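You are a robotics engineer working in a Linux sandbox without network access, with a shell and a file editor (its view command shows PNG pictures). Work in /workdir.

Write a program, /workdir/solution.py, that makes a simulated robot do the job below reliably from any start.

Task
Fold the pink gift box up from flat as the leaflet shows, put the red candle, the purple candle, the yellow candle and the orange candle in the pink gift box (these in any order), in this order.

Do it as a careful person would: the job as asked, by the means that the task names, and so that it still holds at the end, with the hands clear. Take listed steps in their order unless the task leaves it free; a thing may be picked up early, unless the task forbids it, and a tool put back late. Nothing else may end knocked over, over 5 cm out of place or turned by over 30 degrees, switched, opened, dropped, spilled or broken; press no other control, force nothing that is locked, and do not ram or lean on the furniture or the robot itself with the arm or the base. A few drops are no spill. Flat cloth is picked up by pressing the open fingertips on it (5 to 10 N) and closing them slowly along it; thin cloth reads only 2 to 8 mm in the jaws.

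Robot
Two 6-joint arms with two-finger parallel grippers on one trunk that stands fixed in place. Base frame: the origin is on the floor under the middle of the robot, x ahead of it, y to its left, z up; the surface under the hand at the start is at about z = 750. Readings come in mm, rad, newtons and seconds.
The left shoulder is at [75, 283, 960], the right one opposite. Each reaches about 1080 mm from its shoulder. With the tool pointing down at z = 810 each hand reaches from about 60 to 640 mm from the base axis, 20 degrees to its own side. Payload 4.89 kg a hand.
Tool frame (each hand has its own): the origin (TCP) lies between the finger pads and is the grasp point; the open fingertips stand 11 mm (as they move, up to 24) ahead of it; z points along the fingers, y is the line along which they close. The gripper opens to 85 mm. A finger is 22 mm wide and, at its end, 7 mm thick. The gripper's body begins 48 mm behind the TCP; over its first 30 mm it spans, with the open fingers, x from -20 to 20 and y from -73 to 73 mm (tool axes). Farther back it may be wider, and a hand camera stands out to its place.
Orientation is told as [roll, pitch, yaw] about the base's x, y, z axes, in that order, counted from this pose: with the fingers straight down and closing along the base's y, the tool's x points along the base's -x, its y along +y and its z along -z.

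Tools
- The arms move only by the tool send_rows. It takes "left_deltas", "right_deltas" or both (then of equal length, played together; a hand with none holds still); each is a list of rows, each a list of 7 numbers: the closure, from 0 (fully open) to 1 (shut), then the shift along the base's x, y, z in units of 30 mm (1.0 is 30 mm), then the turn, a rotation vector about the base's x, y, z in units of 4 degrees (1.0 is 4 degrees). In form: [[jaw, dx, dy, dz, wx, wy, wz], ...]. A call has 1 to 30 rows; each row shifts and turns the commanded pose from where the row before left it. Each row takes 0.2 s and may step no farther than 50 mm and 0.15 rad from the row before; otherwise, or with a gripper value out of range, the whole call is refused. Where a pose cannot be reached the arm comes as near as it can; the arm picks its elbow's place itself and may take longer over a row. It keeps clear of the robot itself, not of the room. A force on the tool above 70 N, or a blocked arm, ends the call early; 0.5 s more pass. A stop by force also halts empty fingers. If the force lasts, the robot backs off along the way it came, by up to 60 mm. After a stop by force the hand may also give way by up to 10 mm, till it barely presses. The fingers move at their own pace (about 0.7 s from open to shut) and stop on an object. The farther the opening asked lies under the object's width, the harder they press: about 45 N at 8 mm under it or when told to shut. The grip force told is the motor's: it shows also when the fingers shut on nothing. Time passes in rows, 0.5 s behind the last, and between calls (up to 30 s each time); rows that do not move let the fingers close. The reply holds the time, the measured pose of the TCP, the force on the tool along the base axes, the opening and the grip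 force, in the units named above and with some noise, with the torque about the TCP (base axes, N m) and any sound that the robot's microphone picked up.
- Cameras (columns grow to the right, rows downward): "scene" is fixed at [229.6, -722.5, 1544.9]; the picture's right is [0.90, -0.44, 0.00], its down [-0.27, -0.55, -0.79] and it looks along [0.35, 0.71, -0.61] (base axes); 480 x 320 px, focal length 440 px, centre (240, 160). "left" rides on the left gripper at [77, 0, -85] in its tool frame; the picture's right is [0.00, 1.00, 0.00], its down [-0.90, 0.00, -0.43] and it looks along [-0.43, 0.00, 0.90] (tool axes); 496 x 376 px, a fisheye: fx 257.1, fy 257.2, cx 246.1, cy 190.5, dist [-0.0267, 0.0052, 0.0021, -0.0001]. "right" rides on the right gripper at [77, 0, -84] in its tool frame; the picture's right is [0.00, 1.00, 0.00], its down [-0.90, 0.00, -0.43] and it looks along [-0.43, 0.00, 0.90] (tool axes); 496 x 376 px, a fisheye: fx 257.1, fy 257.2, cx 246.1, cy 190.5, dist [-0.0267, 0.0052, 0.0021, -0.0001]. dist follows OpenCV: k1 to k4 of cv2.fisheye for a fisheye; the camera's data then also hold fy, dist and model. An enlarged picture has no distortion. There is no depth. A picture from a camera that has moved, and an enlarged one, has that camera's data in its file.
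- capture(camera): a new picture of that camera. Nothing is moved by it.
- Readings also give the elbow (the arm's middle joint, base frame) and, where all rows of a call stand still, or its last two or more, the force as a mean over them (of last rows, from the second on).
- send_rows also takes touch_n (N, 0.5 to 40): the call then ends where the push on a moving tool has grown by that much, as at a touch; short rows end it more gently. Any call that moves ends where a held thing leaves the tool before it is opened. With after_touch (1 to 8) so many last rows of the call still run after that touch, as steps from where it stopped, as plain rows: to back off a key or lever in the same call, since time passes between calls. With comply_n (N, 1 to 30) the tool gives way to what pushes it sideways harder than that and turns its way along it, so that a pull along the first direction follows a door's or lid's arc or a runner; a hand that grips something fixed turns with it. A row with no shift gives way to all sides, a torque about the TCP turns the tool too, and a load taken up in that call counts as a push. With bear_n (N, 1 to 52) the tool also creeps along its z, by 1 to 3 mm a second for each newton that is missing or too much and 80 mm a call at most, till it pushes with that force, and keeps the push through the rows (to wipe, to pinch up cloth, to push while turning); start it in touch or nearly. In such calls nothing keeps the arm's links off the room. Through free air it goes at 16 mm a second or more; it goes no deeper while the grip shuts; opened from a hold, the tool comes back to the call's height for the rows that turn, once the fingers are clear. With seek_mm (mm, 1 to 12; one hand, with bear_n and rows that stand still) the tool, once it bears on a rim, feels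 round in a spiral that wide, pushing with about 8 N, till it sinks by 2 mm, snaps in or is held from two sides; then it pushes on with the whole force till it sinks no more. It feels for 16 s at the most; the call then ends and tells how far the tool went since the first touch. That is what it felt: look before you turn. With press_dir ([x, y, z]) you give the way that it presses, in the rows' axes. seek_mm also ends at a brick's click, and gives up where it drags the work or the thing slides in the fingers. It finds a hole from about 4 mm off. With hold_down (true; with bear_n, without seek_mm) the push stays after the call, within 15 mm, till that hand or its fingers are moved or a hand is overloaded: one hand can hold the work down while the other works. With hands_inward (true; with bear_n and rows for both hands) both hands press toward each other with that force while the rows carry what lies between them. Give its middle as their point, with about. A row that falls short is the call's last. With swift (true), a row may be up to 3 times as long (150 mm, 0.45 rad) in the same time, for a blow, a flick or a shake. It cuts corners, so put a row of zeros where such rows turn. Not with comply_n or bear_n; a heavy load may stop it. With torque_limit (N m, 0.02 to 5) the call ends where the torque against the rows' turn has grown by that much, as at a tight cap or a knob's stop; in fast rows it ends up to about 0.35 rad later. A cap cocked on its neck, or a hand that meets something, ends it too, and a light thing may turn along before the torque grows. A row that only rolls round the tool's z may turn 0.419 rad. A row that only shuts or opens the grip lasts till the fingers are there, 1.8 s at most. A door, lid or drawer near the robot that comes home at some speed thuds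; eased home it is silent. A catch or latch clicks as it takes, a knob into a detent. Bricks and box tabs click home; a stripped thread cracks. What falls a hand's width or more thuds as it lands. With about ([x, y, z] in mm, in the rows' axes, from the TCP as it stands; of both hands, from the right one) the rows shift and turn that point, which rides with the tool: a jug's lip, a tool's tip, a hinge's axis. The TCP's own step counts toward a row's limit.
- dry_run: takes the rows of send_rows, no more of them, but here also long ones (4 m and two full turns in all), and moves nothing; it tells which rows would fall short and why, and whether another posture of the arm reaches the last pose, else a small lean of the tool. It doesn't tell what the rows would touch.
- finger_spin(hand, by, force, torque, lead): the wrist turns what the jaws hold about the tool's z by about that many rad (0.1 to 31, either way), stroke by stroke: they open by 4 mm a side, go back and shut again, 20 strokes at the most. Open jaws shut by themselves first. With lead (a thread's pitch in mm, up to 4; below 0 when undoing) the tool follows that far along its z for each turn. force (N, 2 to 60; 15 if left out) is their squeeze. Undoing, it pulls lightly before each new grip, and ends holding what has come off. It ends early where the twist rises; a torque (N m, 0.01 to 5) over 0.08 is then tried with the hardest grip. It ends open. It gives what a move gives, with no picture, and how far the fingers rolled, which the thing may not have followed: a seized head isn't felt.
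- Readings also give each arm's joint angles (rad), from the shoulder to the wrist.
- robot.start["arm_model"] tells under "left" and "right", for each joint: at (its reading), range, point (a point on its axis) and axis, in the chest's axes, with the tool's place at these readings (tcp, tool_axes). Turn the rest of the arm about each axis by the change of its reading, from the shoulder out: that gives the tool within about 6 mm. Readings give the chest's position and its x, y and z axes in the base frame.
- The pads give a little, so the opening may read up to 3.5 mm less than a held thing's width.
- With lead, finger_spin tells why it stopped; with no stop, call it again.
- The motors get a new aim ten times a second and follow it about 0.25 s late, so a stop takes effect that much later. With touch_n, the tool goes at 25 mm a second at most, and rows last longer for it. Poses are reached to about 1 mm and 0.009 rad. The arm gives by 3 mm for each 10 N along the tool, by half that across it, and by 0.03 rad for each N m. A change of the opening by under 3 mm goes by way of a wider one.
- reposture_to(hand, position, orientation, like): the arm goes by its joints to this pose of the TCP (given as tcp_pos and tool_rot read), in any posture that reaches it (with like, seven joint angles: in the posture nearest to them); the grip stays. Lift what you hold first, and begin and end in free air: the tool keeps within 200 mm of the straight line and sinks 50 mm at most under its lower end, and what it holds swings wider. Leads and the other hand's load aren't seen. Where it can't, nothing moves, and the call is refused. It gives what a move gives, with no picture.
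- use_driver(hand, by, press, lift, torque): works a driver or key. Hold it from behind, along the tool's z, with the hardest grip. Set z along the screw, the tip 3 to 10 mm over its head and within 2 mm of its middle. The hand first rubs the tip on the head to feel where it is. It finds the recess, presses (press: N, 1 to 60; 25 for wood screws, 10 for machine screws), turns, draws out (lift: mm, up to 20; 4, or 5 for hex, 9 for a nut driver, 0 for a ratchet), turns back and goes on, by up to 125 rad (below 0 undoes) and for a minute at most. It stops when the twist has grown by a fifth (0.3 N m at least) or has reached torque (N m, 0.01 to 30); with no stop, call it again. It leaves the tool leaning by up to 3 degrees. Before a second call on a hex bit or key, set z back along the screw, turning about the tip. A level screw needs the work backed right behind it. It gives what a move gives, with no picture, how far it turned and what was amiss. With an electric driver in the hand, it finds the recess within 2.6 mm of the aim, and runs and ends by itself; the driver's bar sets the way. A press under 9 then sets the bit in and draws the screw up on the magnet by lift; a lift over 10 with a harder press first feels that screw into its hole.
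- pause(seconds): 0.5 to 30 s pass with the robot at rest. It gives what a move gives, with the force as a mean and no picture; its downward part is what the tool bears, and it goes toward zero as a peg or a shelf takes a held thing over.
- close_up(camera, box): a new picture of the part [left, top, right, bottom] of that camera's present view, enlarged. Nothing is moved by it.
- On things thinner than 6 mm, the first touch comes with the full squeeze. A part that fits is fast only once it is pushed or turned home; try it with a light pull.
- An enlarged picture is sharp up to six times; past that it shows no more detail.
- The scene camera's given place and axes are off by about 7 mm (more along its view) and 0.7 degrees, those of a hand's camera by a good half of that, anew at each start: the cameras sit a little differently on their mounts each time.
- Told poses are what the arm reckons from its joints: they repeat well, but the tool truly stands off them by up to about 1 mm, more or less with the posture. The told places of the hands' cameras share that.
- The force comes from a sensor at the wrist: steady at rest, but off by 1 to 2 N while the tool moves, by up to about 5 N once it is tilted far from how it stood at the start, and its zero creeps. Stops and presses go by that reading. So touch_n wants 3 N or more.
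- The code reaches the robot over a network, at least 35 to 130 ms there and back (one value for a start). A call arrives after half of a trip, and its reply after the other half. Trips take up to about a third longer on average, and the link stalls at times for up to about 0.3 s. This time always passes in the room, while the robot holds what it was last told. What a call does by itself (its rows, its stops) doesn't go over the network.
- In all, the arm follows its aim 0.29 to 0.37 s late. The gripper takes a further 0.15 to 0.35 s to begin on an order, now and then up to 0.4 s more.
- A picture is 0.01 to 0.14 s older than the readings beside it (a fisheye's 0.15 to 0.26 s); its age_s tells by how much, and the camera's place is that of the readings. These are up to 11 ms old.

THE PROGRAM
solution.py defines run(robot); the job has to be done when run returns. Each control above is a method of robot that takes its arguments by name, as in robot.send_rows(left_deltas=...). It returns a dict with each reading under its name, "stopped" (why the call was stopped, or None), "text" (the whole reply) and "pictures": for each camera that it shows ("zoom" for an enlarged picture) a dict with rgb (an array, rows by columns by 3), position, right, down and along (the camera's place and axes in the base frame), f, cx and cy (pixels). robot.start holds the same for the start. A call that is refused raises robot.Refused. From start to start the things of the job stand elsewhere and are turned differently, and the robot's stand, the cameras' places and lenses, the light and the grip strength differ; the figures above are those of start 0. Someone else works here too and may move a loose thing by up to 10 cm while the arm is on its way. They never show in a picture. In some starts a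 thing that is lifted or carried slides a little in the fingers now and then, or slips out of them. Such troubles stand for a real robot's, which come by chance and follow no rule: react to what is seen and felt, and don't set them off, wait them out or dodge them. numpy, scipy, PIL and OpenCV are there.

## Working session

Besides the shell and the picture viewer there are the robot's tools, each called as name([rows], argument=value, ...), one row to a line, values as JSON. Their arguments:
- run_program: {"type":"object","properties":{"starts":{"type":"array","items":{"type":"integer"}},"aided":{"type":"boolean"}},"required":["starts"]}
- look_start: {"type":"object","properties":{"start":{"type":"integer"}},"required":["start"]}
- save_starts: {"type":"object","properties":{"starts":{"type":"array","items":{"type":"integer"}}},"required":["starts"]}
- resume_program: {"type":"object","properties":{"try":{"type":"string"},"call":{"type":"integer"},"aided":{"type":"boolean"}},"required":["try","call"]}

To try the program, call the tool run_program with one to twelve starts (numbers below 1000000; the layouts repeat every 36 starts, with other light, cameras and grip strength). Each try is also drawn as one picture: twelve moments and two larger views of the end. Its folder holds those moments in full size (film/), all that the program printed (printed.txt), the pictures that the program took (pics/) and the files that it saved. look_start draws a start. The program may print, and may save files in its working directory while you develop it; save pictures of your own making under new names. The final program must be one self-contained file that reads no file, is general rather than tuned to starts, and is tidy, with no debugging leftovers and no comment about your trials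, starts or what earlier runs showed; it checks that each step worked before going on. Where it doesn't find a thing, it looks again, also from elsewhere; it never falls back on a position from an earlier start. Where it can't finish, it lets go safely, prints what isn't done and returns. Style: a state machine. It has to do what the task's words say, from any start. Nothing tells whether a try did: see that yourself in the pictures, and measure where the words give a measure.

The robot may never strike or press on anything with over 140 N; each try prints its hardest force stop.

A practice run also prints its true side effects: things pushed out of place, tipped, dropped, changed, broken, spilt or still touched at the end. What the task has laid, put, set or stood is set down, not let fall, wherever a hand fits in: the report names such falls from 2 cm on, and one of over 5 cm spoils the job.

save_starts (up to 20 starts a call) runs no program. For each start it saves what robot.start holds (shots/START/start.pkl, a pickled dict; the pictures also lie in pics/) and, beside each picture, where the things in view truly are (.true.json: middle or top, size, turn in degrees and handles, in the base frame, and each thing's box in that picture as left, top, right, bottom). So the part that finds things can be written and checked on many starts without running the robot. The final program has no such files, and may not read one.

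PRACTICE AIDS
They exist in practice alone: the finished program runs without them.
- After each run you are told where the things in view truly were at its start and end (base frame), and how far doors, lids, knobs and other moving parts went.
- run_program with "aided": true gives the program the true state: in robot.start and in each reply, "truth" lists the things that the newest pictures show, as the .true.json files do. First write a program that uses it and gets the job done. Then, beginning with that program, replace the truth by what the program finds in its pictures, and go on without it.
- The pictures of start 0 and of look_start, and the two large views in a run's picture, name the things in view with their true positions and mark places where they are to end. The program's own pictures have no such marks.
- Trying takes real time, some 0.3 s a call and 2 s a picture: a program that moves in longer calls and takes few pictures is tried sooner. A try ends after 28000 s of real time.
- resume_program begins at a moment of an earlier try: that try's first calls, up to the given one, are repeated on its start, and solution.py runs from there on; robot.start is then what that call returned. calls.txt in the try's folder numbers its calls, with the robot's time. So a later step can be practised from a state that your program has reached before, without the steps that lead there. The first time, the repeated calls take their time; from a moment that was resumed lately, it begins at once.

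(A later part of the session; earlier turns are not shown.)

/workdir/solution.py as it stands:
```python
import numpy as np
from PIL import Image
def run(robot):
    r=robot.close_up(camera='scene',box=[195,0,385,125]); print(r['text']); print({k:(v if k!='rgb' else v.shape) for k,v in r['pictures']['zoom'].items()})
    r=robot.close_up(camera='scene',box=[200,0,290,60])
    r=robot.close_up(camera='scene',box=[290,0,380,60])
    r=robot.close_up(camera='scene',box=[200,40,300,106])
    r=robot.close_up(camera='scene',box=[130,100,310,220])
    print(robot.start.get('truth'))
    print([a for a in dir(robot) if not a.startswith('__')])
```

```bash
mkdir -p /workdir/dev; cd /workdir/dev; cat > lib0.py <<'E'
import numpy as np, time
from scipy.spatial.transform import Rotation as Rot
np.set_printoptions(precision=1, suppress=True, linewidth=200)
R0=np.diag([-1.,1.,-1.])
Z=np.array([0,0,1.])
def rv(v): return Rot.from_rotvec(np.asarray(v,float)).as_matrix()
def rd(axis,deg): return rv(np.asarray(axis,float)/np.linalg.norm(axis)*np.radians(deg))
def logR(R): return Rot.from_matrix(R).as_rotvec()
def tipz(w): return 11+np.sqrt(57.5**2-(37-(85.3-w)/2)**2)-44
class Rig:
    def __init__(s,robot):
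        s.robot=robot; s.r=robot.start; s.cmd={}; s.jaw={}; s.truth={}
        s.take(s.r)
        for h in ('left','right'):
            s.cmd[h]=s.pose(h); s.jaw[h]=max(0,1-s.r[h+'_gripper_width']/85.) if s.r[h+'_grasp_force']<3 else 1.
    def take(s,r):
        if 'left_tcp_pos' in r: s.r=r
        for t in r.get('truth') or []: s.truth[t['name'].replace('pink gift box ','')]=dict(t,clock=r.get('clock'))
        return r
    def pose(s,h): return np.array(s.r[h+'_tcp_pos'],float), Rot.from_euler('xyz',s.r[h+'_tool_rot']).as_matrix()@R0
    def F(s,h): return np.array(s.r[h+'_ft_force'])
    def rows(s,h,way,step,astep):
        p,R=s.cmd[h]; j=s.jaw[h]; out=[]
        for w in way:
            q,Q=w[0],w[1]; j2=j if len(w)<3 or w[2] is None else max(0,min(1,1-w[2]/85.))
            d=np.asarray(q)-p; a=logR(Q@R.T)
            n=int(max(1,np.ceil(np.linalg.norm(d)/step),np.ceil(np.linalg.norm(a)/astep)))
            for i in range(n): out.append([float(j2),*(d/n/30),*(np.degrees(a)/n/4)])
            p,R,j=np.asarray(q,float),Q,j2
        return [[float(x) for x in r] for r in out],(p,R),j
    def go(s,h,way,step=40,astep=0.14,hold=0,**kw):
        if isinstance(way,tuple): way=[way]
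        rows,end,j=s.rows(h,way,step,astep)
        rows+= [[j,0,0,0,0,0,0]]*hold
        s.jaw[h]=j
        for i in range(0,len(rows),30):
            r=s.take(s.robot.send_rows(**{h+'_deltas':rows[i:i+30]},**kw))
            if r['stopped']: 
                s.cmd[h]=s.pose(h); return r
        s.cmd[h]=end if not ('bear_n' in kw or 'comply_n' in kw) else s.pose(h)
        return r
    def by(s,h,d,**kw):
        p,R=s.cmd[h]; return s.go(h,(p+np.asarray(d,float),R),**kw)
    def grip(s,h,w,hold=0,**kw):
        p,R=s.cmd[h]; return s.go(h,(p,R,w),hold=hold,**kw)
    def snap(s,c='scene'): return s.take(s.robot.capture(camera=c))
    def zoom(s,c,pt,size,pic):
        d=np.asarray(pt)-pic['position']; x,y,z=d@pic['right'],d@pic['down'],d@pic['along']
        if pic.get('model')=='fisheye':
            rr=np.hypot(x,y); th=np.arctan2(rr,z); k=th/rr; u,v=pic['cx']+pic['f']*k*x,pic['cy']+pic['f']*k*y
        else: u,v=pic['cx']+pic['f']*x/z,pic['cy']+pic['f']*y/z
        hw=pic['f']*size/np.linalg.norm(d)/2; H,W=pic['rgb'].shape[:2]
        return s.take(s.robot.close_up(camera=c,box=[int(max(0,u-hw)),int(max(0,v-hw*.67)),int(min(W,u+hw)),int(min(H,v+hw*.67))]))
    def box(s):
        b=s.truth['pink gift box']; a=np.radians(b['yaw']); u=np.array([np.cos(a),np.sin(a),0])
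        return np.array([*b['centre'][:2],750.]),u,np.cross(Z,u)
    def ang(s):
        b=s.truth['pink gift box']
        sh=lambda n:''.join(w[0] for w in n.split())
        return 'box %s %s t%s | '%(b['centre'],b['yaw'],b['tilt'])+' '.join('%s=%g%s'%(sh(n),t['now'],'' if t['clock']==s.r.get('clock') else '?') for n,t in sorted(s.truth.items()) if 'now' in t)
    def say(s,tag,h):
        p,R=s.pose(h)
        print(tag,'t=%.1f'%s.r['clock'],p,'err',p-s.cmd[h][0],'F',s.F(h),'w',s.r[h+'_gripper_width'],'g',s.r[h+'_grasp_force'],s.r['stopped'] or '')
def frame(zdir,ydir):
    z=np.asarray(zdir,float); z=z/np.linalg.norm(z); y=np.asarray(ydir,float); y=y-z*(y@z); y/=np.linalg.norm(y)
    return np.column_stack([np.cross(y,z),y,z])
E
cat > e1.py <<'E'
def run(robot):
    g=Rig(robot); c,u,v=g.box(); h='left'
    R=frame(-Z,-u)
    r=g.go(h,(c-150*v+70*Z,R)); print(r['text']); print(r.keys(), r.get('pictures',{}).keys(), len(r.get('truth',[])))
    for w in (85,70,55,30,0):
        g.go(h,(c-145*v+(tipz(w)+8)*Z,R,w),hold=3)
        r=g.by(h,[0,0,-14],step=1,touch_n=3); g.say('touch %d'%w,h)
        if w==85: print(r['text'])
        r=g.take(robot.pause(seconds=.5)); g.say('   pause tip %.1f'%(g.pose(h)[0][2]-tipz(g.r['left_gripper_width'])),h)
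        g.by(h,[0,0,15]); g.say('   up',h)
    g.go(h,(c+(tipz(0)+8)*Z,R,0),hold=3)
    r=g.by(h,[0,0,-14],step=1,touch_n=3); g.say('touch card',h)
    r=g.take(robot.pause(seconds=.5)); g.say('   pause',h)
    r=g.grip(h,0,hold=4,bear_n=8); g.say('bear',h); print(r['text'])
    r=g.take(robot.pause(seconds=.5)); g.say('   pause',h)
    r=g.by(h,[20,0,0],step=5,bear_n=8); g.say('drag',h); print(g.ang())
    g.snap(); print(g.ang())
    g.by(h,[0,0,15]); g.say('   up',h)
    g.go('right',(c+np.array([-20,-230,90.]),rd([1,0,0],50)@frame(-Z,[-1,0,0]),0)); g.say('right','right')
    pic=g.snap('right')['pictures']['right']
    g.zoom('right',g.pose(h)[0]+20*Z,200,pic)
    g.grip(h,85)
    g.zoom('right',g.pose(h)[0]+20*Z,220,pic)
E
cat lib0.py e1.py > ../solution.py
```

```text
(no output)
```

run_program(starts=[6], aided=true)

```text
start 6: the program ran to its end; ended at 50 s after 34 calls; force stops 0; side effects: none; picture: runs/004_start6/film.png
truly, at the start (base frame, mm): pink gift box middle [598.0, 263.0, 751.0], turned -92.0 degrees; red candle middle [516.0, 489.0, 769.0], turned 12.0 degrees; pink gift box inside top [602.0, 263.0, 753.0], turned -92.0 degrees; purple candle middle [749.0, 429.0, 769.0], turned -78.0 degrees; yellow candle middle [533.0, -81.0, 769.0], turned 114.0 degrees; orange candle middle [635.0, -108.0, 769.0], turned 7.0 degrees; pink gift box left front ear middle [511.0, 391.0, 751.0], turned to 0.0 degrees (shut 90.0, open 0.0); pink gift box front wall middle [505.0, 267.0, 751.0], turned to 0.0 degrees (shut 90.0, open 0.0); pink gift box right inner wall middle [591.0, 79.0, 751.0], turned to 0.0 degrees (shut 90.0, open 0.0); pink gift box right wall top middle [592.0, 109.0, 751.0], turned to 0.0 degrees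 (shut 90.0, open 0.0); pink gift box left outer wall middle [603.0, 388.0, 751.0], turned to 0.0 degrees (shut 90.0, open 0.0); pink gift box left wall top middle [604.0, 418.0, 751.0], turned to 0.0 degrees (shut 90.0, open 0.0); pink gift box left inner wall middle [606.0, 447.0, 751.0], turned to 0.0 degrees (shut 90.0, open 0.0); pink gift box right outer wall middle [593.0, 139.0, 751.0], turned to 0.0 degrees (shut 90.0, open 0.0); green t-shirt middle [559.0, -324.0, 781.0], its own corners (two of the hem, then the upper outer ends) [[531.0, -358.0, 752.0], [542.0, -300.0, 751.0], [527.0, -238.0, 751.0], [596.0, -372.0, 751.0]], the middle of its top edge [579.0, -260.0, 769.0], 20% lying open; pink gift box right back ear middle [685.0, 135.0, 751.0], turned to 0.0 degrees (shut 90.0, open 0.0)
truly, at the end (base frame, mm): pink gift box middle [608.0, 263.0, 751.0], turned -92.0 degrees; red candle middle [516.0, 489.0, 769.0], turned 12.0 degrees; pink gift box inside top [612.0, 263.0, 753.0], turned -92.0 degrees; purple candle middle [749.0, 429.0, 769.0], turned -78.0 degrees; yellow candle middle [533.0, -81.0, 769.0], turned 114.0 degrees; orange candle middle [635.0, -108.0, 769.0], turned 7.0 degrees; pink gift box back wall middle [701.0, 260.0, 752.0], turned to 0.0 degrees (shut 90.0, open 0.0); pink gift box right inner wall middle [601.0, 79.0, 752.0], turned to -0.0 degrees (shut 90.0, open 0.0); pink gift box front wall middle [515.0, 267.0, 752.0], turned to 0.0 degrees (shut 90.0, open 0.0); pink gift box right wall top middle [602.0, 109.0, 752.0], turned to -0.0 degrees (shut 90.0, open 0.0); pink gift box right outer wall middle [603.0, 138.0, 752.0], turned to 0.0 degrees (shut 90.0, open 0.0); pink gift box left outer wall middle [613.0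, 388.0, 752.0], turned to 0.0 degrees (shut 90.0, open 0.0); pink gift box right back ear middle [695.0, 135.0, 752.0], turned to 0.0 degrees (shut 90.0, open 0.0); pink gift box left back ear middle [705.0, 384.0, 752.0], turned to 0.0 degrees (shut 90.0, open 0.0); pink gift box right front ear middle [512.0, 143.0, 752.0], turned to 0.0 degrees (shut 90.0, open 0.0); pink gift box left wall top middle [614.0, 418.0, 752.0], turned to -0.0 degrees (shut 90.0, open 0.0)
truly, parts that move: pink gift box left front ear turns from 90 (shut) to 0 (open) degrees: 0 at the start, 0 to 0 on the way, 0 at the end; pink gift box front wall turns from 90 (shut) to 0 (open) degrees: 0 at the start, 0 to 0 on the way, 0 at the end; pink gift box right inner wall turns from 90 (shut) to 0 (open) degrees: 0 at the start, 0 to 0 on the way, -0 at the end; pink gift box right wall top turns from 90 (shut) to 0 (open) degrees: 0 at the start, 0 to 0 on the way, -0 at the end; pink gift box left outer wall turns from 90 (shut) to 0 (open) degrees: 0 at the start, 0 to 0 on the way, 0 at the end; pink gift box left wall top turns from 90 (shut) to 0 (open) degrees: 0 at the start, 0 to 0 on the way, -0 at the end; pink gift box left inner wall turns from 90 (shut) to 0 (open) degrees: 0 at the start, 0 to 0 on the way, 0 at the end; pink gift box right outer wall turns from 90 (shut) to 0 (open) degrees: 0 at the start, 0 to 0 on the way, 0 at the end
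nded pose now lies on the row's line, as far along as the tool got
   pause tip 750.0 t=26.1 [453.2 267.7 773.7] err [0. 0. 0.] F [-0.1 -0.1  0.3] w 30.4 g 0.2 
   up t=27.0 [453.5 267.7 788. ] err [ 0.3  0.  -0.7] F [ 0.2  0.  -0.6] w 30.4 g 0.1 
touch 0 t=31.2 [452.8 268.2 774.1] err [0. 0. 0.] F [0.4 0.3 0.1] w 0.0 g 20.1 stopped in row 10 (left hand): the force on the tool changed by as much as was asked; the commanded pose now lies on the row's line, as far along as the tool got
   pause tip 749.9 t=32.3 [452.8 268.2 774.1] err [0. 0. 0.] F [0.1 0.1 0.3] w 0.0 g 20.3 
   up t=33.2 [452.7 268.4 788.5] err [-0.1  0.2 -0.6] F [ 0.1  0.1 -1. ] w 0.0 g 20.1 
touch card t=37.6 [598.2 262.9 776.9] err [0. 0. 0.] F [-0.6 -0.3 -0.1] w 0.0 g 18.3 stopped in row 8 (left hand): the force on the tool changed by as much as was asked; the commanded pose now lies on the row's line, as far along as the tool got
   pause t=38.7 [598.2 262.9 776.9] err [0. 0. 0.] F [-0.3 -0.4 -0.1] w 0.0 g 17.8 
bear t=40.4 [598.2 262.9 776.7] err [0. 0. 0.] F [-2.8  0.2  6.9] w 0.0 g 17.3 
clock: 40.4
left_tcp_pos: [598.2, 262.9, 776.7]
left_tool_rot: [-0.002, -0.002, -0.03]
left_ft_force: [-2.8, 0.2, 6.9]
left_mean force: [-2.67, 0.22, 7.16]
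left_moment: [0.01, -0.07, -0.02]
left_gripper_width: 0.0
left_grasp_force: 17.3
left_joint angles: [0.042, 0.51, 0.0, 1.984, 2.496, 1.569, 0.012]
left_elbow: [267.0, 404.0, 1331.1]
right_tcp_pos: [610.9, -77.2, 1020.2]
right_tool_rot: [0.001, 0.0, -0.002]
right_ft_force: [-0.5, 0.1, -0.2]
right_mean force: [-0.34, 0.08, -0.36]
right_moment: [-0.02, -0.06, -0.02]
right_gripper_width: 85.1
right_grasp_force: 0.1
right_joint angles: [0.349, 0.372, 0.0, 1.442, 1.813, 1.571, 0.349]
right_elbow: [203.0, -361.0, 1356.0]
left joints allow a turn about the tool's z of: [2.967, -2.967]
chest position: [-0.3, 0.1, 960.0]
chest axes: [[1.0, 0.0, 0.0002], [0.0, 1.0, 0.0001], [-0.0002, -0.0001, 1.0]]
   pause t=41.5 [598.2 262.9 776.7] err [0. 0. 0.] F [-2.6  0.1  7.2] w 0.0 g 18.3 
drag t=43.0 [618.1 262.8 776.8] err [0. 0. 0.] F [-4.  -0.4  9.4] w 0.0 g 18.3 
box [608.0, 263.0, 751.0] -92.0 t0 | bw=0 fw=0 lbe=0 lfe=0 liw=0? low=0 lwt=-0 rbe=0 rfe=0 riw=0? row=0 rwt=-0
box [608.0, 263.0, 751.0] -92.0 t0 | bw=0? fw=0? lbe=0? lfe=0? liw=0? low=0? lwt=-0? rbe=0? rfe=0? riw=0? row=0? rwt=-0?
   up t=44.1 [618.5 262.9 788.4] err [ 0.4  0.1 -3.4] F [ 0.3  0.2 -0.7] w 0.0 g 20.6 
right t=47.4 [578.8  33.7 839.2] err [ 0.8  0.7 -0.8] F [ 1.9 -3.  -0.9] w 0.0 g 22.6
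```

```bash
cd /workdir; head -c 3300 runs/004_start6/printed.txt | cut -c1-260; ls runs/004_start6/pics | grep png | tr '\n' ' '; cat > dev/mont.py <<'E'
import sys,glob
from PIL import Image,ImageDraw
# usage: mont.py cols scale files...
cols=int(sys.argv[1]); sc=float(sys.argv[2]); fs=sys.argv[3:]
ims=[Image.open(f).convert('RGB') for f in fs]
w=int(max(i.size[0] for i in ims)*sc); h=int(max(i.size[1] for i in ims)*sc)
W=Image.new('RGB',(w*min(cols,len(ims)),h*((len(ims)+cols-1)//cols)))
for i,im in enumerate(ims):
    im=im.resize((int(im.size[0]*sc),int(im.size[1]*sc)),Image.LANCZOS); ImageDraw.Draw(im).text((3,3),fs[i].split('/')[-1][:-4],fill='yellow')
    W.paste(im,(w*(i%cols),h*(i//cols)))
W.save('/tmp/a.png')
E
python3 dev/mont.py 2 1.5 runs/004_start6/pics/*zoom.png
```

```text
clock: 1.9
left_tcp_pos: [447.7, 268.2, 820.2]
left_tool_rot: [0.0, 0.0, -0.03]
left_ft_force: [0.4, -0.1, 0.5]
left_moment: [0.0, 0.06, 0.0]
left_gripper_width: 85.1
left_grasp_force: 0.1
left_joint angles: [0.045, 0.154, 0.0, 2.363, 2.515, 1.571, 0.016]
left_elbow: [124.0, 409.9, 1380.2]
right_tcp_pos: [611.0, -77.3, 1020.3]
right_tool_rot: [0.001, 0.0, -0.002]
right_ft_force: [-0.5, 0.5, -0.4]
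right_moment: [-0.05, -0.07, 0.01]
right_gripper_width: 85.1
right_grasp_force: 0.0
right_joint angles: [0.349, 0.372, 0.0, 1.442, 1.813, 1.571, 0.351]
right_elbow: [203.0, -361.0, 1356.0]
left joints allow a turn about the tool's z of: [2.967, -2.967]
chest position: [-0.1, -0.0, 960.0]
chest axes: [[1.0, -0.0001, 0.0001], [0.0001, 1.0, 0.0001], [-0.0001, -0.0001, 1.0]]
dict_keys(['stopped', 'text', 'clock', 'left_tcp_pos', 'left_tool_rot', 'left_ft_force', 'left_moment', 'left_gripper_width', 'left_grasp_force', 'left_joint angles', 'left_elbow', 'right_tcp_pos', 'right_tool_rot', 'right_ft_force', 'right_moment', 'right_gri
touch 85 t=6.3 [453.1 268.7 761. ] err [0. 0. 0.] F [0.  0.2 0. ] w 85.1 g 0.0 stopped in row 10 (left hand): the force on the tool changed by as much as was asked; the commanded pose now lies on the row's line, as far along as the tool got
clock: 6.3
left_tcp_pos: [453.1, 268.7, 761.0]
left_tool_rot: [-0.002, -0.002, -0.03]
left_ft_force: [0.0, 0.2, 0.0]
left_moment: [-0.06, 0.0, -0.01]
left_gripper_width: 85.1
left_grasp_force: 0.0
left_joint angles: [0.044, 0.337, 0.0, 2.389, 2.728, 1.569, 0.012]
left_elbow: [199.9, 407.0, 1361.1]
right_tcp_pos: [611.1, -77.1, 1020.1]
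right_tool_rot: [0.001, 0.0, -0.002]
right_ft_force: [0.4, 0.5, -0.2]
right_moment: [-0.09, 0.06, -0.01]
right_gripper_width: 85.1
right_grasp_force: 0.1
right_joint angles: [0.349, 0.372, 0.0, 1.442, 1.813, 1.569, 0.349]
right_elbow: [203.0, -361.0, 1356.0]
left joints allow a turn about the tool's z of: [2.967, -2.967]
chest position: [-0.1, 0.1, 960.0]
chest axes: [[1.0, 0.0, 0.0], [0.0, 1.0, 0.0], [0.0, 0.0, 1.0]]
stopped in row 10 (left hand): the force on the tool changed by as much as was asked; the commanded pose now lies on the row's line, as far along as the tool got
   pause tip 749.9 t=7.4 [453.1 268.8 761. ] err [0.  0.1 0. ] F [-0.1 -0.1 -0.1] w 85.1 g 0.2 
   up t=8.3 [453.  268.6 775.3] err [-0.1 -0.1 -0.7] F [ 0.8 -0.3 -0.1] w 85.1 g 0.1 
touch 70 t=12.5 [453.2 267.6 766.3] err [0. 0. 0.] F [ 0.3 -0.5  0.6] w 70.4 g 0.2 stopped in row 10 (left hand): the force on the tool changed by as much as was asked; the commanded pose now lies on the row's line, as far along as the tool got
   pause tip 750.0 t=13.6 [453.2 267.6 766.3] err [0. 0. 0.] F [-0.1  0.   0.3] w 70.4 g 0.1 
   up t=14.5 [452.9 267.6 781.1] err [-0.3  0.  -0.2] F [ 0.2  0.  -0.6] w 70.4 g 0.0 
touch 55 t=18.6 [453.1 268.7 770.3] err [0. 0. 0.] F [0.1 0.4 0.9] w 55.2 g 0.0 stopped in row 10 (left hand): the force on the tool changed by as much as was asked; the commanded pose now lies on the row's line, as far along as the tool got
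   pause tip 750.2 t=19.8 [453.1 268.7 770.3] err [0. 0. 0.] F
000_left.png 000_right.png 000_scene.png 035_scene.png 038_right.png 039_zoom.png 042_zoom.png 
```

View /tmp/a.png

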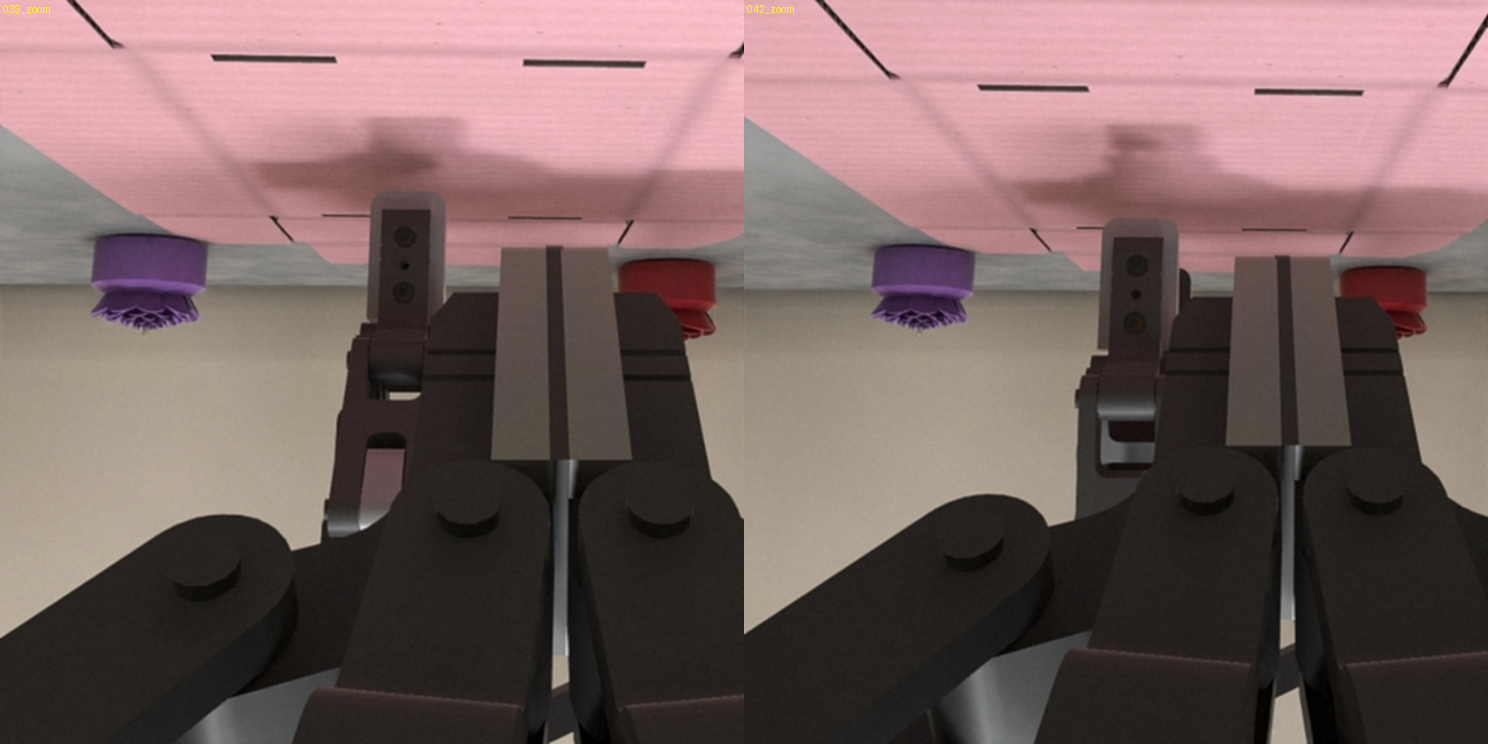

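```bash
cd /workdir/dev; sed -i "s/r\['stopped'\] or '')/(s.r['stopped'] or '')[:60])/; s/s\.s\.r/s.r/" lib0.py; sed -i 's/,s\.(s\.r/,(s.r/' lib0.py; cat > e2.py <<'E'
def run(robot):
    g=Rig(robot); c,u,v=g.box(); h='left'; H='right'
    RH=rd([1,0,0],30)@frame(-Z,[0,1,0])
    tipH=c+70*u+30*v+(3+4)*Z
    g.go(H,[(tipH-RH[:,2]*24+40*Z,RH,0),(tipH-RH[:,2]*24+3*Z,RH,0)],hold=2)
    g.grip(H,0,hold=5,bear_n=15,hold_down=True,press_dir=[0,0,-1]); g.say('hold',H)
    R=frame(-Z,-u)
    U=-40*u
    g.go(h,[(c+U-140*v+70*Z,R,0),(c+U-136*v+24.7*Z,R,0)],hold=2); g.say('down',h)
    g.go(h,(c+U-125*v+24.7*Z,R),step=1,touch_n=4); g.say('edge',h); print(g.ang())
    p0=g.pose(h)[0]; print('v',(p0-c)@v)
    g.by(h,0.7*v,hold=3);g.say('push',h)
    p0=g.cmd[h][0]
    def at(a,r=53.5): return p0+53.5*v-r*np.cos(np.radians(a))*v+r*np.sin(np.radians(a))*Z
    for a in (3,6,10,15,20,30,40):
        g.go(h,(at(a),R),step=3,hold=3); print(a,g.r['left_mean force'],g.truth['front wall']['now'],g.box()[0])
    g.snap()
    g.by(h,-30*v,hold=3); print(g.ang())
    g.take(robot.pause(seconds=3)); print(g.ang())
E
cat lib0.py e2.py > ../solution.py; grep -n "stopped" lib0.py
```

```text
38:            if r['stopped']: 
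63:        print(tag,'t=%.1f'%s.r['clock'],p,'err',p-s.cmd[h][0],'F',s.F(h),'w',s.r[h+'_gripper_width'],'g',s.r[h+'_grasp_force'],(s.r['stopped'] or '')[:60])
```

run_program(starts=[6], aided=true)

```text
start 6: the program ran to its end; ended at 30 s after 15 calls; force stops 0; side effects: gift box is still touched; picture: runs/005_start6/film.png
truly, at the start (base frame, mm): pink gift box middle [598.0, 263.0, 751.0], turned -92.0 degrees; red candle middle [516.0, 489.0, 769.0], turned 12.0 degrees; pink gift box inside top [602.0, 263.0, 753.0], turned -92.0 degrees; purple candle middle [749.0, 429.0, 769.0], turned -78.0 degrees; yellow candle middle [533.0, -81.0, 769.0], turned 114.0 degrees; orange candle middle [635.0, -108.0, 769.0], turned 7.0 degrees; pink gift box left front ear middle [511.0, 391.0, 751.0], turned to 0.0 degrees (shut 90.0, open 0.0); pink gift box front wall middle [505.0, 267.0, 751.0], turned to 0.0 degrees (shut 90.0, open 0.0); pink gift box right inner wall middle [591.0, 79.0, 751.0], turned to 0.0 degrees (shut 90.0, open 0.0); pink gift box right wall top middle [592.0, 109.0, 751.0], turned to 0.0 degrees (shut 90.0, open 0.0); pink gift box left outer wall middle [603.0, 388.0, 751.0], turned to 0.0 degrees (shut 90.0, open 0.0); pink gift box left wall top middle [604.0, 418.0, 751.0], turned to 0.0 degrees (shut 90.0, open 0.0); pink gift box left inner wall middle [606.0, 447.0, 751.0], turned to 0.0 degrees (shut 90.0, open 0.0); pink gift box right outer wall middle [593.0, 139.0, 751.0], turned to 0.0 degrees (shut 90.0, open 0.0); green t-shirt middle [559.0, -324.0, 781.0], its own corners (two of the hem, then the upper outer ends) [[531.0, -358.0, 752.0], [542.0, -300.0, 751.0], [527.0, -238.0,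 751.0], [596.0, -372.0, 751.0]], the middle of its top edge [579.0, -260.0, 769.0], 20% lying open; pink gift box right back ear middle [685.0, 135.0, 751.0], turned to 0.0 degrees (shut 90.0, open 0.0)
truly, at the end (base frame, mm): pink gift box middle [600.0, 264.0, 751.0], turned -93.0 degrees; red candle middle [516.0, 489.0, 769.0], turned 12.0 degrees; pink gift box inside top [604.0, 264.0, 753.0], turned -93.0 degrees; purple candle middle [749.0, 429.0, 769.0], turned -78.0 degrees; yellow candle middle [533.0, -81.0, 769.0], turned 114.0 degrees; orange candle middle [635.0, -108.0, 769.0], turned 7.0 degrees; pink gift box right outer wall middle [594.0, 139.0, 751.0], turned to 0.0 degrees (shut 90.0, open 0.0); pink gift box right back ear middle [686.0, 135.0, 751.0], turned to 0.0 degrees (shut 90.0, open 0.0); pink gift box right wall top middle [593.0, 109.0, 752.0], turned to -0.0 degrees (shut 90.0, open 0.0); pink gift box front wall middle [507.0, 268.0, 752.0], turned to 0.1 degrees (shut 90.0, open 0.0); pink gift box back wall middle [693.0, 260.0, 751.0], turned to 0.0 degrees (shut 90.0, open 0.0); pink gift box right inner wall middle [591.0, 80.0, 752.0], turned to -0.0 degrees (shut 90.0, open 0.0); pink gift box left front ear middle [514.0, 393.0, 752.0], turned to 0.0 degrees (shut 90.0, open 0.0); pink gift box right front ear middle [502.0, 144.0, 752.0], turned to 0.0 degrees (shut 90.0, open 0.0); pink gift box left outer wall middle [606.0, 389.0, 752.0], turned to 0.0 degrees (shut 90.0, open 0.0); pink gift box left wall top middle [607.0, 419.0, 752.0], turned to 0.0 degrees (shut 90.0, open 0.0)
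truly, parts that move: pink gift box left front ear turns from 90 (shut) to 0 (open) degrees: 0 at the start, 0 to 0 on the way, 0 at the end; pink gift box front wall turns from 90 (shut) to 0 (open) degrees: 0 at the start, 0 to 0.1 on the way, 0.1 at the end; pink gift box right inner wall turns from 90 (shut) to 0 (open) degrees: 0 at the start, 0 to 0 on the way, -0 at the end; pink gift box right wall top turns from 90 (shut) to 0 (open) degrees: 0 at the start, 0 to 0 on the way, -0 at the end; pink gift box left outer wall turns from 90 (shut) to 0 (open) degrees: 0 at the start, 0 to 0 on the way, 0 at the end; pink gift box left wall top turns from 90 (shut) to 0 (open) degrees: 0 at the start, 0 to 0 on the way, 0 at the end; pink gift box left inner wall turns from 90 (shut) to 0 (open) degrees: 0 at the start, 0 to 0 on the way, 0 at the end; pink gift box right outer wall turns from 90 (shut) to 0 (open) degrees: 0 at the start, 0 to 0 on the way, 0 at the end
hold t=5.0 [625.5 180.4 774.6] err [0. 0. 0.] F [-2.6 -3.2 14.4] w 0.0 g 20.7 
down t=7.7 [463.3 308.  775.3] err [-0.2  0.3  0.6] F [-0.3  0.2  0.2] w 0.0 g 22.6 
edge t=10.7 [470.6 308.2 775.4] err [0. 0. 0.] F [ 0.1  0.5 -0.3] w 0.0 g 22.4 stopped in row 12 (left hand): the force on the tool changed
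box [600.0, 264.0, 751.0] -93.0 t0 | bw=0 fw=0.1 lbe=-0? lfe=0 liw=0? low=0 lwt=0 rbe=0 rfe=0 riw=-0 row=0 rwt=-0
v -128.8998486131858
push t=12.3 [471.4 308.4 774.8] err [ 0.1  0.2 -0.6] F [ 0.5  0.1 -0.1] w 0.0 g 22.4 
3 [-0.05, 0.16, -0.45] 0.1 [600. 264. 750.]
6 [0.07, 0.14, -0.61] 0.1 [600. 264. 750.]
10 [-0.02, 0.18, -0.64] 0.1 [600. 264. 750.]
15 [-0.02, -0.06, -0.19] 0.1 [600. 264. 750.]
20 [-0.17, -0.27, -0.51] 0.1 [600. 264. 750.]
30 [-0.15, 0.11, -0.49] 0.1 [600. 264. 750.]
40 [-0.02, -0.19, -0.5] 0.1 [600. 264. 750.]
box [600.0, 264.0, 751.0] -93.0 t0 | bw=0 fw=0.1 lbe=-0? lfe=0 liw=0? low=0 lwt=0 rbe=0 rfe=0 riw=-0 row=0 rwt=-0
box [600.0, 264.0, 751.0] -93.0 t0 | bw=0 fw=0.1 lbe=-0? lfe=0 liw=0? low=0 lwt=0 rbe=0 rfe=0 riw=-0 row=0 rwt=-0
```

```bash
cd /workdir/dev; cat > e2.py <<'E'
def run(robot):
    g=Rig(robot); c,u,v=g.box(); h='left'; H='right'
    RH=rd([1,0,0],35)@frame(-Z,[0,1,0])
    tipH=c+40*v+(3+4)*Z
    g.go(H,[(tipH-RH[:,2]*24+40*Z,RH,0),(tipH-RH[:,2]*24+3*Z,RH,0)],hold=2)
    g.grip(H,0,hold=5,bear_n=25,hold_down=True,press_dir=[0,0,-1]); g.say('hold',H); print(g.ang())
    R=frame(-Z,-u)
    U=0*u
    g.go(h,[(c+U-140*v+70*Z,R,0),(c+U-132*v+24.7*Z,R,0)],hold=2); g.say('down',h)
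    g.grip(h,0,hold=8,bear_n=6,press_dir=list(v)); g.say('edge',h); print(g.ang())
    p0=g.pose(h)[0]; print('v',(p0-c)@v)
    a0=0
    def at(a,r=53.5): return -r*np.cos(np.radians(a))*v+r*np.sin(np.radians(a))*Z
    for a in (3,6,10,15,20,30,40):
        g.by(h,at(a)-at(a0),step=2,hold=3,bear_n=6,press_dir=list(-at(a)/53.5)); a0=a
        print(a,g.r['left_mean force'],g.truth['front wall']['now'],g.box()[0],g.pose(h)[0]-p0)
    g.snap()
    g.by(h,-30*v,hold=3); print(g.ang())
    g.take(robot.pause(seconds=3)); print(g.ang())
E
cat lib0.py e2.py > ../solution.py
```

```text
(no output)
```

resume_program(try="runs/003_start6", call=1, aided=true)

```text
start 6: the program ran to its end; ended at 30 s after 14 calls; force stops 0; side effects: gift box is still touched; picture: runs/006_start6/film.png
truly, at the start (base frame, mm): pink gift box middle [598.0, 263.0, 751.0], turned -92.0 degrees; red candle middle [516.0, 489.0, 769.0], turned 12.0 degrees; pink gift box inside top [602.0, 263.0, 753.0], turned -92.0 degrees; purple candle middle [749.0, 429.0, 769.0], turned -78.0 degrees; yellow candle middle [533.0, -81.0, 769.0], turned 114.0 degrees; orange candle middle [635.0, -108.0, 769.0], turned 7.0 degrees; pink gift box left front ear middle [511.0, 391.0, 751.0], turned to 0.0 degrees (shut 90.0, open 0.0); pink gift box front wall middle [505.0, 267.0, 751.0], turned to 0.0 degrees (shut 90.0, open 0.0); pink gift box right inner wall middle [591.0, 79.0, 751.0], turned to 0.0 degrees (shut 90.0, open 0.0); pink gift box right wall top middle [592.0, 109.0, 751.0], turned to 0.0 degrees (shut 90.0, open 0.0); pink gift box left outer wall middle [603.0, 388.0, 751.0], turned to 0.0 degrees (shut 90.0, open 0.0); pink gift box left wall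 top middle [604.0, 418.0, 751.0], turned to 0.0 degrees (shut 90.0, open 0.0); pink gift box left inner wall middle [606.0, 447.0, 751.0], turned to 0.0 degrees (shut 90.0, open 0.0); pink gift box right outer wall middle [593.0, 139.0, 751.0], turned to 0.0 degrees (shut 90.0, open 0.0); green t-shirt middle [559.0, -324.0, 781.0], its own corners (two of the hem, then the upper outer ends) [[531.0, -358.0, 752.0], [542.0, -300.0, 751.0], [527.0, -238.0, 751.0], [596.0, -372.0, 751.0]], the middle of its top edge [579.0, -260.0, 769.0], 20% lying open; pink gift box right back ear middle [685.0, 135.0, 751.0], turned to 0.0 degrees (shut 90.0, open 0.0)
truly, at the end (base frame, mm): pink gift box middle [600.0, 264.0, 751.0], turned -92.0 degrees; red candle middle [516.0, 489.0, 769.0], turned 12.0 degrees; pink gift box inside top [604.0, 264.0, 753.0], turned -92.0 degrees; purple candle middle [749.0, 429.0, 769.0], turned -78.0 degrees; yellow candle middle [533.0, -81.0, 769.0], turned 114.0 degrees; orange candle middle [635.0, -108.0, 769.0], turned 7.0 degrees; pink gift box front wall middle [507.0, 267.0, 751.0], turned to -0.0 degrees (shut 90.0, open 0.0); pink gift box back wall middle [693.0, 260.0, 751.0], turned to 0.0 degrees (shut 90.0, open 0.0); pink gift box right outer wall middle [595.0, 139.0, 751.0], turned to 0.0 degrees (shut 90.0, open 0.0); pink gift box right back ear middle [687.0, 136.0, 752.0], turned to 0.0 degrees (shut 90.0, open 0.0); pink gift box right front ear middle [503.0, 143.0, 752.0], turned to 0.0 degrees (shut 90.0, open 0.0); pink gift box left front ear middle [513.0, 392.0, 752.0], turned to 0.0 degrees (shut 90.0, open 0.0); pink gift box left outer wall middle [604.0, 389.0, 751.0], turned to 0.0 degrees (shut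 90.0, open 0.0); pink gift box right wall top middle [594.0, 109.0, 752.0], turned to -0.0 degrees (shut 90.0, open 0.0); pink gift box left back ear middle [696.0, 385.0, 752.0], turned to 0.0 degrees (shut 90.0, open 0.0); pink gift box left wall top middle [606.0, 419.0, 752.0], turned to -0.0 degrees (shut 90.0, open 0.0)
truly, parts that move: pink gift box left front ear turns from 90 (shut) to 0 (open) degrees: 0 at the start, 0 to 0 on the way, 0 at the end; pink gift box front wall turns from 90 (shut) to 0 (open) degrees: 0 at the start, 0 to 7.8 on the way, -0 at the end; pink gift box right inner wall turns from 90 (shut) to 0 (open) degrees: 0 at the start, 0 to 0 on the way, -0 at the end; pink gift box right wall top turns from 90 (shut) to 0 (open) degrees: 0 at the start, 0 to 0 on the way, -0 at the end; pink gift box left outer wall turns from 90 (shut) to 0 (open) degrees: 0 at the start, 0 to 0 on the way, 0 at the end; pink gift box left wall top turns from 90 (shut) to 0 (open) degrees: 0 at the start, 0 to 0 on the way, -0 at the end; pink gift box left inner wall turns from 90 (shut) to 0 (open) degrees: 0 at the start, 0 to 0 on the way, 0 at the end; pink gift box right outer wall turns from 90 (shut) to 0 (open) degrees: 0 at the start, 0 to 0 on the way, 0 at the end
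hold t=5.4 [638.2 247.9 773.8] err [0. 0. 0.] F [-5.2 -5.2 25.8] w 0.0 g 22.1 
box [598.0, 264.0, 751.0] -92.0 t0 | bw=0 fw=-0 lbe=0 lfe=0? liw=0? low=0 lwt=-0 rbe=0 rfe=0 riw=-0 row=0 rwt=-0
down t=8.1 [465.  267.7 775.7] err [-1.1  0.1  1. ] F [ 0.  -0.3 -0.1] w 0.0 g 22.8 
edge t=10.6 [469.  267.4 775.3] err [0. 0. 0.] F [-5.   2.   0.2] w 0.0 g 17.7 
box [599.0, 264.0, 751.0] -92.0 t0 | bw=0 fw=-0 lbe=0 lfe=0 liw=0? low=0 lwt=-0 rbe=0 rfe=0 riw=-0? row=0 rwt=-0
v -129.07497447095437
3 [-5.05, 0.05, -0.98] 2.2 [599. 264. 750.] [0.6 0.3 2.1]
6 [-5.41, 0.61, -1.45] 4.8 [600. 264. 750.] [0.7 0.2 4.7]
10 [-5.91, 1.03, -2.57] 7.8 [600. 264. 750.] [ 1.6 -0.1  8. ]
15 [-0.15, -0.12, -0.33] -0.0 [600. 264. 750.] [ 7.9  0.6 12.4]
20 [0.03, -0.03, 0.04] -0.0 [600. 264. 750.] [17.7 -0.2 14.5]
30 [-0.21, 0.01, -0.36] -0.0 [600. 264. 750.] [30.7 -0.8 17.3]
40 [-0.09, -0.06, -0.27] -0.0 [600. 264. 750.] [44.5 -1.1 17.6]
box [600.0, 264.0, 751.0] -92.0 t0 | bw=0 fw=-0 lbe=0 lfe=0 liw=0? low=0 lwt=-0 rbe=0 rfe=0 riw=-0? row=0 rwt=-0
box [600.0, 264.0, 751.0] -92.0 t0 | bw=0 fw=-0 lbe=0 lfe=0 liw=0? low=0 lwt=-0 rbe=0 rfe=0 riw=-0? row=0 rwt=-0
```

```bash
cd /workdir/dev; cat > e2.py <<'E'
def run(robot):
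    g=Rig(robot); c,u,v=g.box(); h='left'; H='right'
    RH=rd([1,0,0],35)@frame(-Z,[0,1,0])
    tipH=c+40*v+(3+4)*Z
    g.go(H,[(tipH-RH[:,2]*24+40*Z,RH,0),(tipH-RH[:,2]*24+3*Z,RH,0)],hold=2)
    g.grip(H,0,hold=5,bear_n=40,hold_down=True,press_dir=[0,0,-1]); g.say('hold',H)
    R=frame(-Z,-u)
    U=0*u
    g.go(h,[(c+U-140*v+70*Z,R,0),(c+U-132*v+25.7*Z,R,0)],hold=2); 
    g.grip(h,0,hold=3,bear_n=3); g.say('down',h)
    f0=np.array([0,-.1,-.3])
    g.grip(h,0,hold=8,bear_n=16,press_dir=list(v)); g.say('edge',h)
    p0=g.pose(h)[0]; print('v',(p0-c)@v)
    a0=0
    def at(a,r=53.5): return -r*np.cos(np.radians(a))*v+r*np.sin(np.radians(a))*Z
    for a in (4,8,12,16,20,25,30,40,50):
        g.by(h,at(a)-at(a0),step=2,hold=3,bear_n=16,press_dir=list(-at(a)/53.5)); a0=a
        F=np.array(g.r['left_mean force'])-f0; an=g.truth['front wall']['now']
        print(a,F,an,'M %.0f'%(np.cross(at(an),-F)@-u),g.box()[0],g.pose(h)[0]-p0)
        if an<1: break
    g.snap()
    g.by(h,-30*v,hold=3); print(g.ang())
    g.take(robot.pause(seconds=3)); print(g.ang())
E
cat lib0.py e2.py > ../solution.py
```

```text
(no output)
```

run_program(starts=[6], aided=true)

```text
start 6: the program ran to its end; ended at 20 s after 9 calls; force stops 0; side effects: gift box is still touched; picture: runs/007_start6/film.png
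truly, at the start (base frame, mm): pink gift box middle [598.0, 263.0, 751.0], turned -92.0 degrees; red candle middle [516.0, 489.0, 769.0], turned 12.0 degrees; pink gift box inside top [602.0, 263.0, 753.0], turned -92.0 degrees; purple candle middle [749.0, 429.0, 769.0], turned -78.0 degrees; yellow candle middle [533.0, -81.0, 769.0], turned 114.0 degrees; orange candle middle [635.0, -108.0, 769.0], turned 7.0 degrees; pink gift box left front ear middle [511.0, 391.0, 751.0], turned to 0.0 degrees (shut 90.0, open 0.0); pink gift box front wall middle [505.0, 267.0, 751.0], turned to 0.0 degrees (shut 90.0, open 0.0); pink gift box right inner wall middle [591.0, 79.0, 751.0], turned to 0.0 degrees (shut 90.0, open 0.0); pink gift box right wall top middle [592.0, 109.0, 751.0], turned to 0.0 degrees (shut 90.0, open 0.0); pink gift box left outer wall middle [603.0, 388.0, 751.0], turned to 0.0 degrees (shut 90.0, open 0.0); pink gift box left wall top middle [604.0, 418.0, 751.0], turned to 0.0 degrees (shut 90.0, open 0.0); pink gift box left inner wall middle [606.0, 447.0, 751.0], turned to 0.0 degrees (shut 90.0, open 0.0); pink gift box right outer wall middle [593.0, 139.0, 751.0], turned to 0.0 degrees (shut 90.0, open 0.0); green t-shirt middle [559.0, -324.0, 781.0], its own corners (two of the hem, then the upper outer ends) [[531.0, -358.0, 752.0], [542.0, -300.0, 751.0], [527.0, -238.0, 751.0], [596.0, -372.0, 751.0]], the middle of its top edge [579.0, -260.0, 769.0], 20% lying open; pink gift box right back ear middle [685.0, 135.0, 751.0], turned to 0.0 degrees (shut 90.0, open 0.0)
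truly, at the end (base frame, mm): pink gift box middle [601.0, 264.0, 751.0], turned -92.0 degrees; red candle middle [516.0, 489.0, 769.0], turned 12.0 degrees; pink gift box inside top [605.0, 264.0, 753.0], turned -92.0 degrees; purple candle middle [749.0, 429.0, 769.0], turned -78.0 degrees; yellow candle middle [533.0, -81.0, 769.0], turned 114.0 degrees; orange candle middle [635.0, -108.0, 769.0], turned 7.0 degrees; pink gift box back wall middle [694.0, 261.0, 752.0], turned to 0.1 degrees (shut 90.0, open 0.0); pink gift box front wall middle [508.0, 267.0, 752.0], turned to 0.7 degrees (shut 90.0, open 0.0); pink gift box right outer wall middle [596.0, 139.0, 751.0], turned to 0.0 degrees (shut 90.0, open 0.0); pink gift box right back ear middle [688.0, 136.0, 752.0], turned to 0.0 degrees (shut 90.0, open 0.0); pink gift box right front ear middle [505.0, 143.0, 752.0], turned to 0.0 degrees (shut 90.0, open 0.0); pink gift box left front ear middle [514.0, 392.0, 752.0], turned to 0.0 degrees (shut 90.0, open 0.0); pink gift box left outer wall middle [605.0, 389.0, 751.0], turned to 0.0 degrees (shut 90.0, open 0.0); pink gift box right wall top middle [595.0, 109.0, 752.0], turned to -0.0 degrees (shut 90.0, open 0.0); pink gift box left back ear middle [697.0, 385.0, 752.0], turned to 0.0 degrees (shut 90.0, open 0.0); pink gift box left wall top middle [606.0, 419.0, 752.0], turned to -0.0 degrees (shut 90.0, open 0.0)
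truly, parts that move: pink gift box left front ear turns from 90 (shut) to 0 (open) degrees: 0 at the start, 0 to 0 on the way, 0 at the end; pink gift box front wall turns from 90 (shut) to 0 (open) degrees: 0 at the start, 0 to 0.7 on the way, 0.7 at the end; pink gift box right inner wall turns from 90 (shut) to 0 (open) degrees: 0 at the start, 0 to 0 on the way, -0 at the end; pink gift box right wall top turns from 90 (shut) to 0 (open) degrees: 0 at the start, 0 to 0 on the way, -0 at the end; pink gift box left outer wall turns from 90 (shut) to 0 (open) degrees: 0 at the start, 0 to 0 on the way, 0 at the end; pink gift box left wall top turns from 90 (shut) to 0 (open) degrees: 0 at the start, 0 to 0 on the way, -0 at the end; pink gift box left inner wall turns from 90 (shut) to 0 (open) degrees: 0 at the start, 0 to 0 on the way, 0 at the end; pink gift box right outer wall turns from 90 (shut) to 0 (open) degrees: 0 at the start, 0 to 0 on the way, 0 at the end
hold t=5.2 [638.1 247.8 773.8] err [0. 0. 0.] F [-8.6 -7.1 39.9] w 0.0 g 20.6 
down t=10.3 [466.8 268.  774.1] err [0. 0. 0.] F [1.4 1.3 3.5] w 0.0 g 23.0 
edge t=12.8 [470.3 268.1 774.1] err [0. 0. 0.] F [-15.    2.8   7.4] w 0.0 g 18.6 
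v -127.80019604352127
4 [-14.    2.1   0.1] 0.2 M -3 [601. 264. 750.] [ 0.7 -0.2  0.2]
box [601.0, 264.0, 751.0] -92.0 t0 | bw=0.1 fw=0.7 lbe=0 lfe=0 liw=0? low=0 lwt=-0 rbe=0 rfe=0 riw=-0? row=0 rwt=-0
box [601.0, 264.0, 751.0] -92.0 t0 | bw=0.1 fw=0.7 lbe=0 lfe=0 liw=0? low=0 lwt=-0 rbe=0 rfe=0 riw=-0? row=0 rwt=-0
```

```bash
cd /workdir/dev; sed -i 's/if an<1: break/if an<1 and a>12: break/; s/    g.grip(h,0,hold=8,bear_n=16/    g.by(h,[0,0,1.2],hold=1); g.say("up",h)\n    g.grip(h,0,hold=8,bear_n=16/' e2.py; cat lib0.py e2.py > ../solution.py
```

```text
(no output)
```

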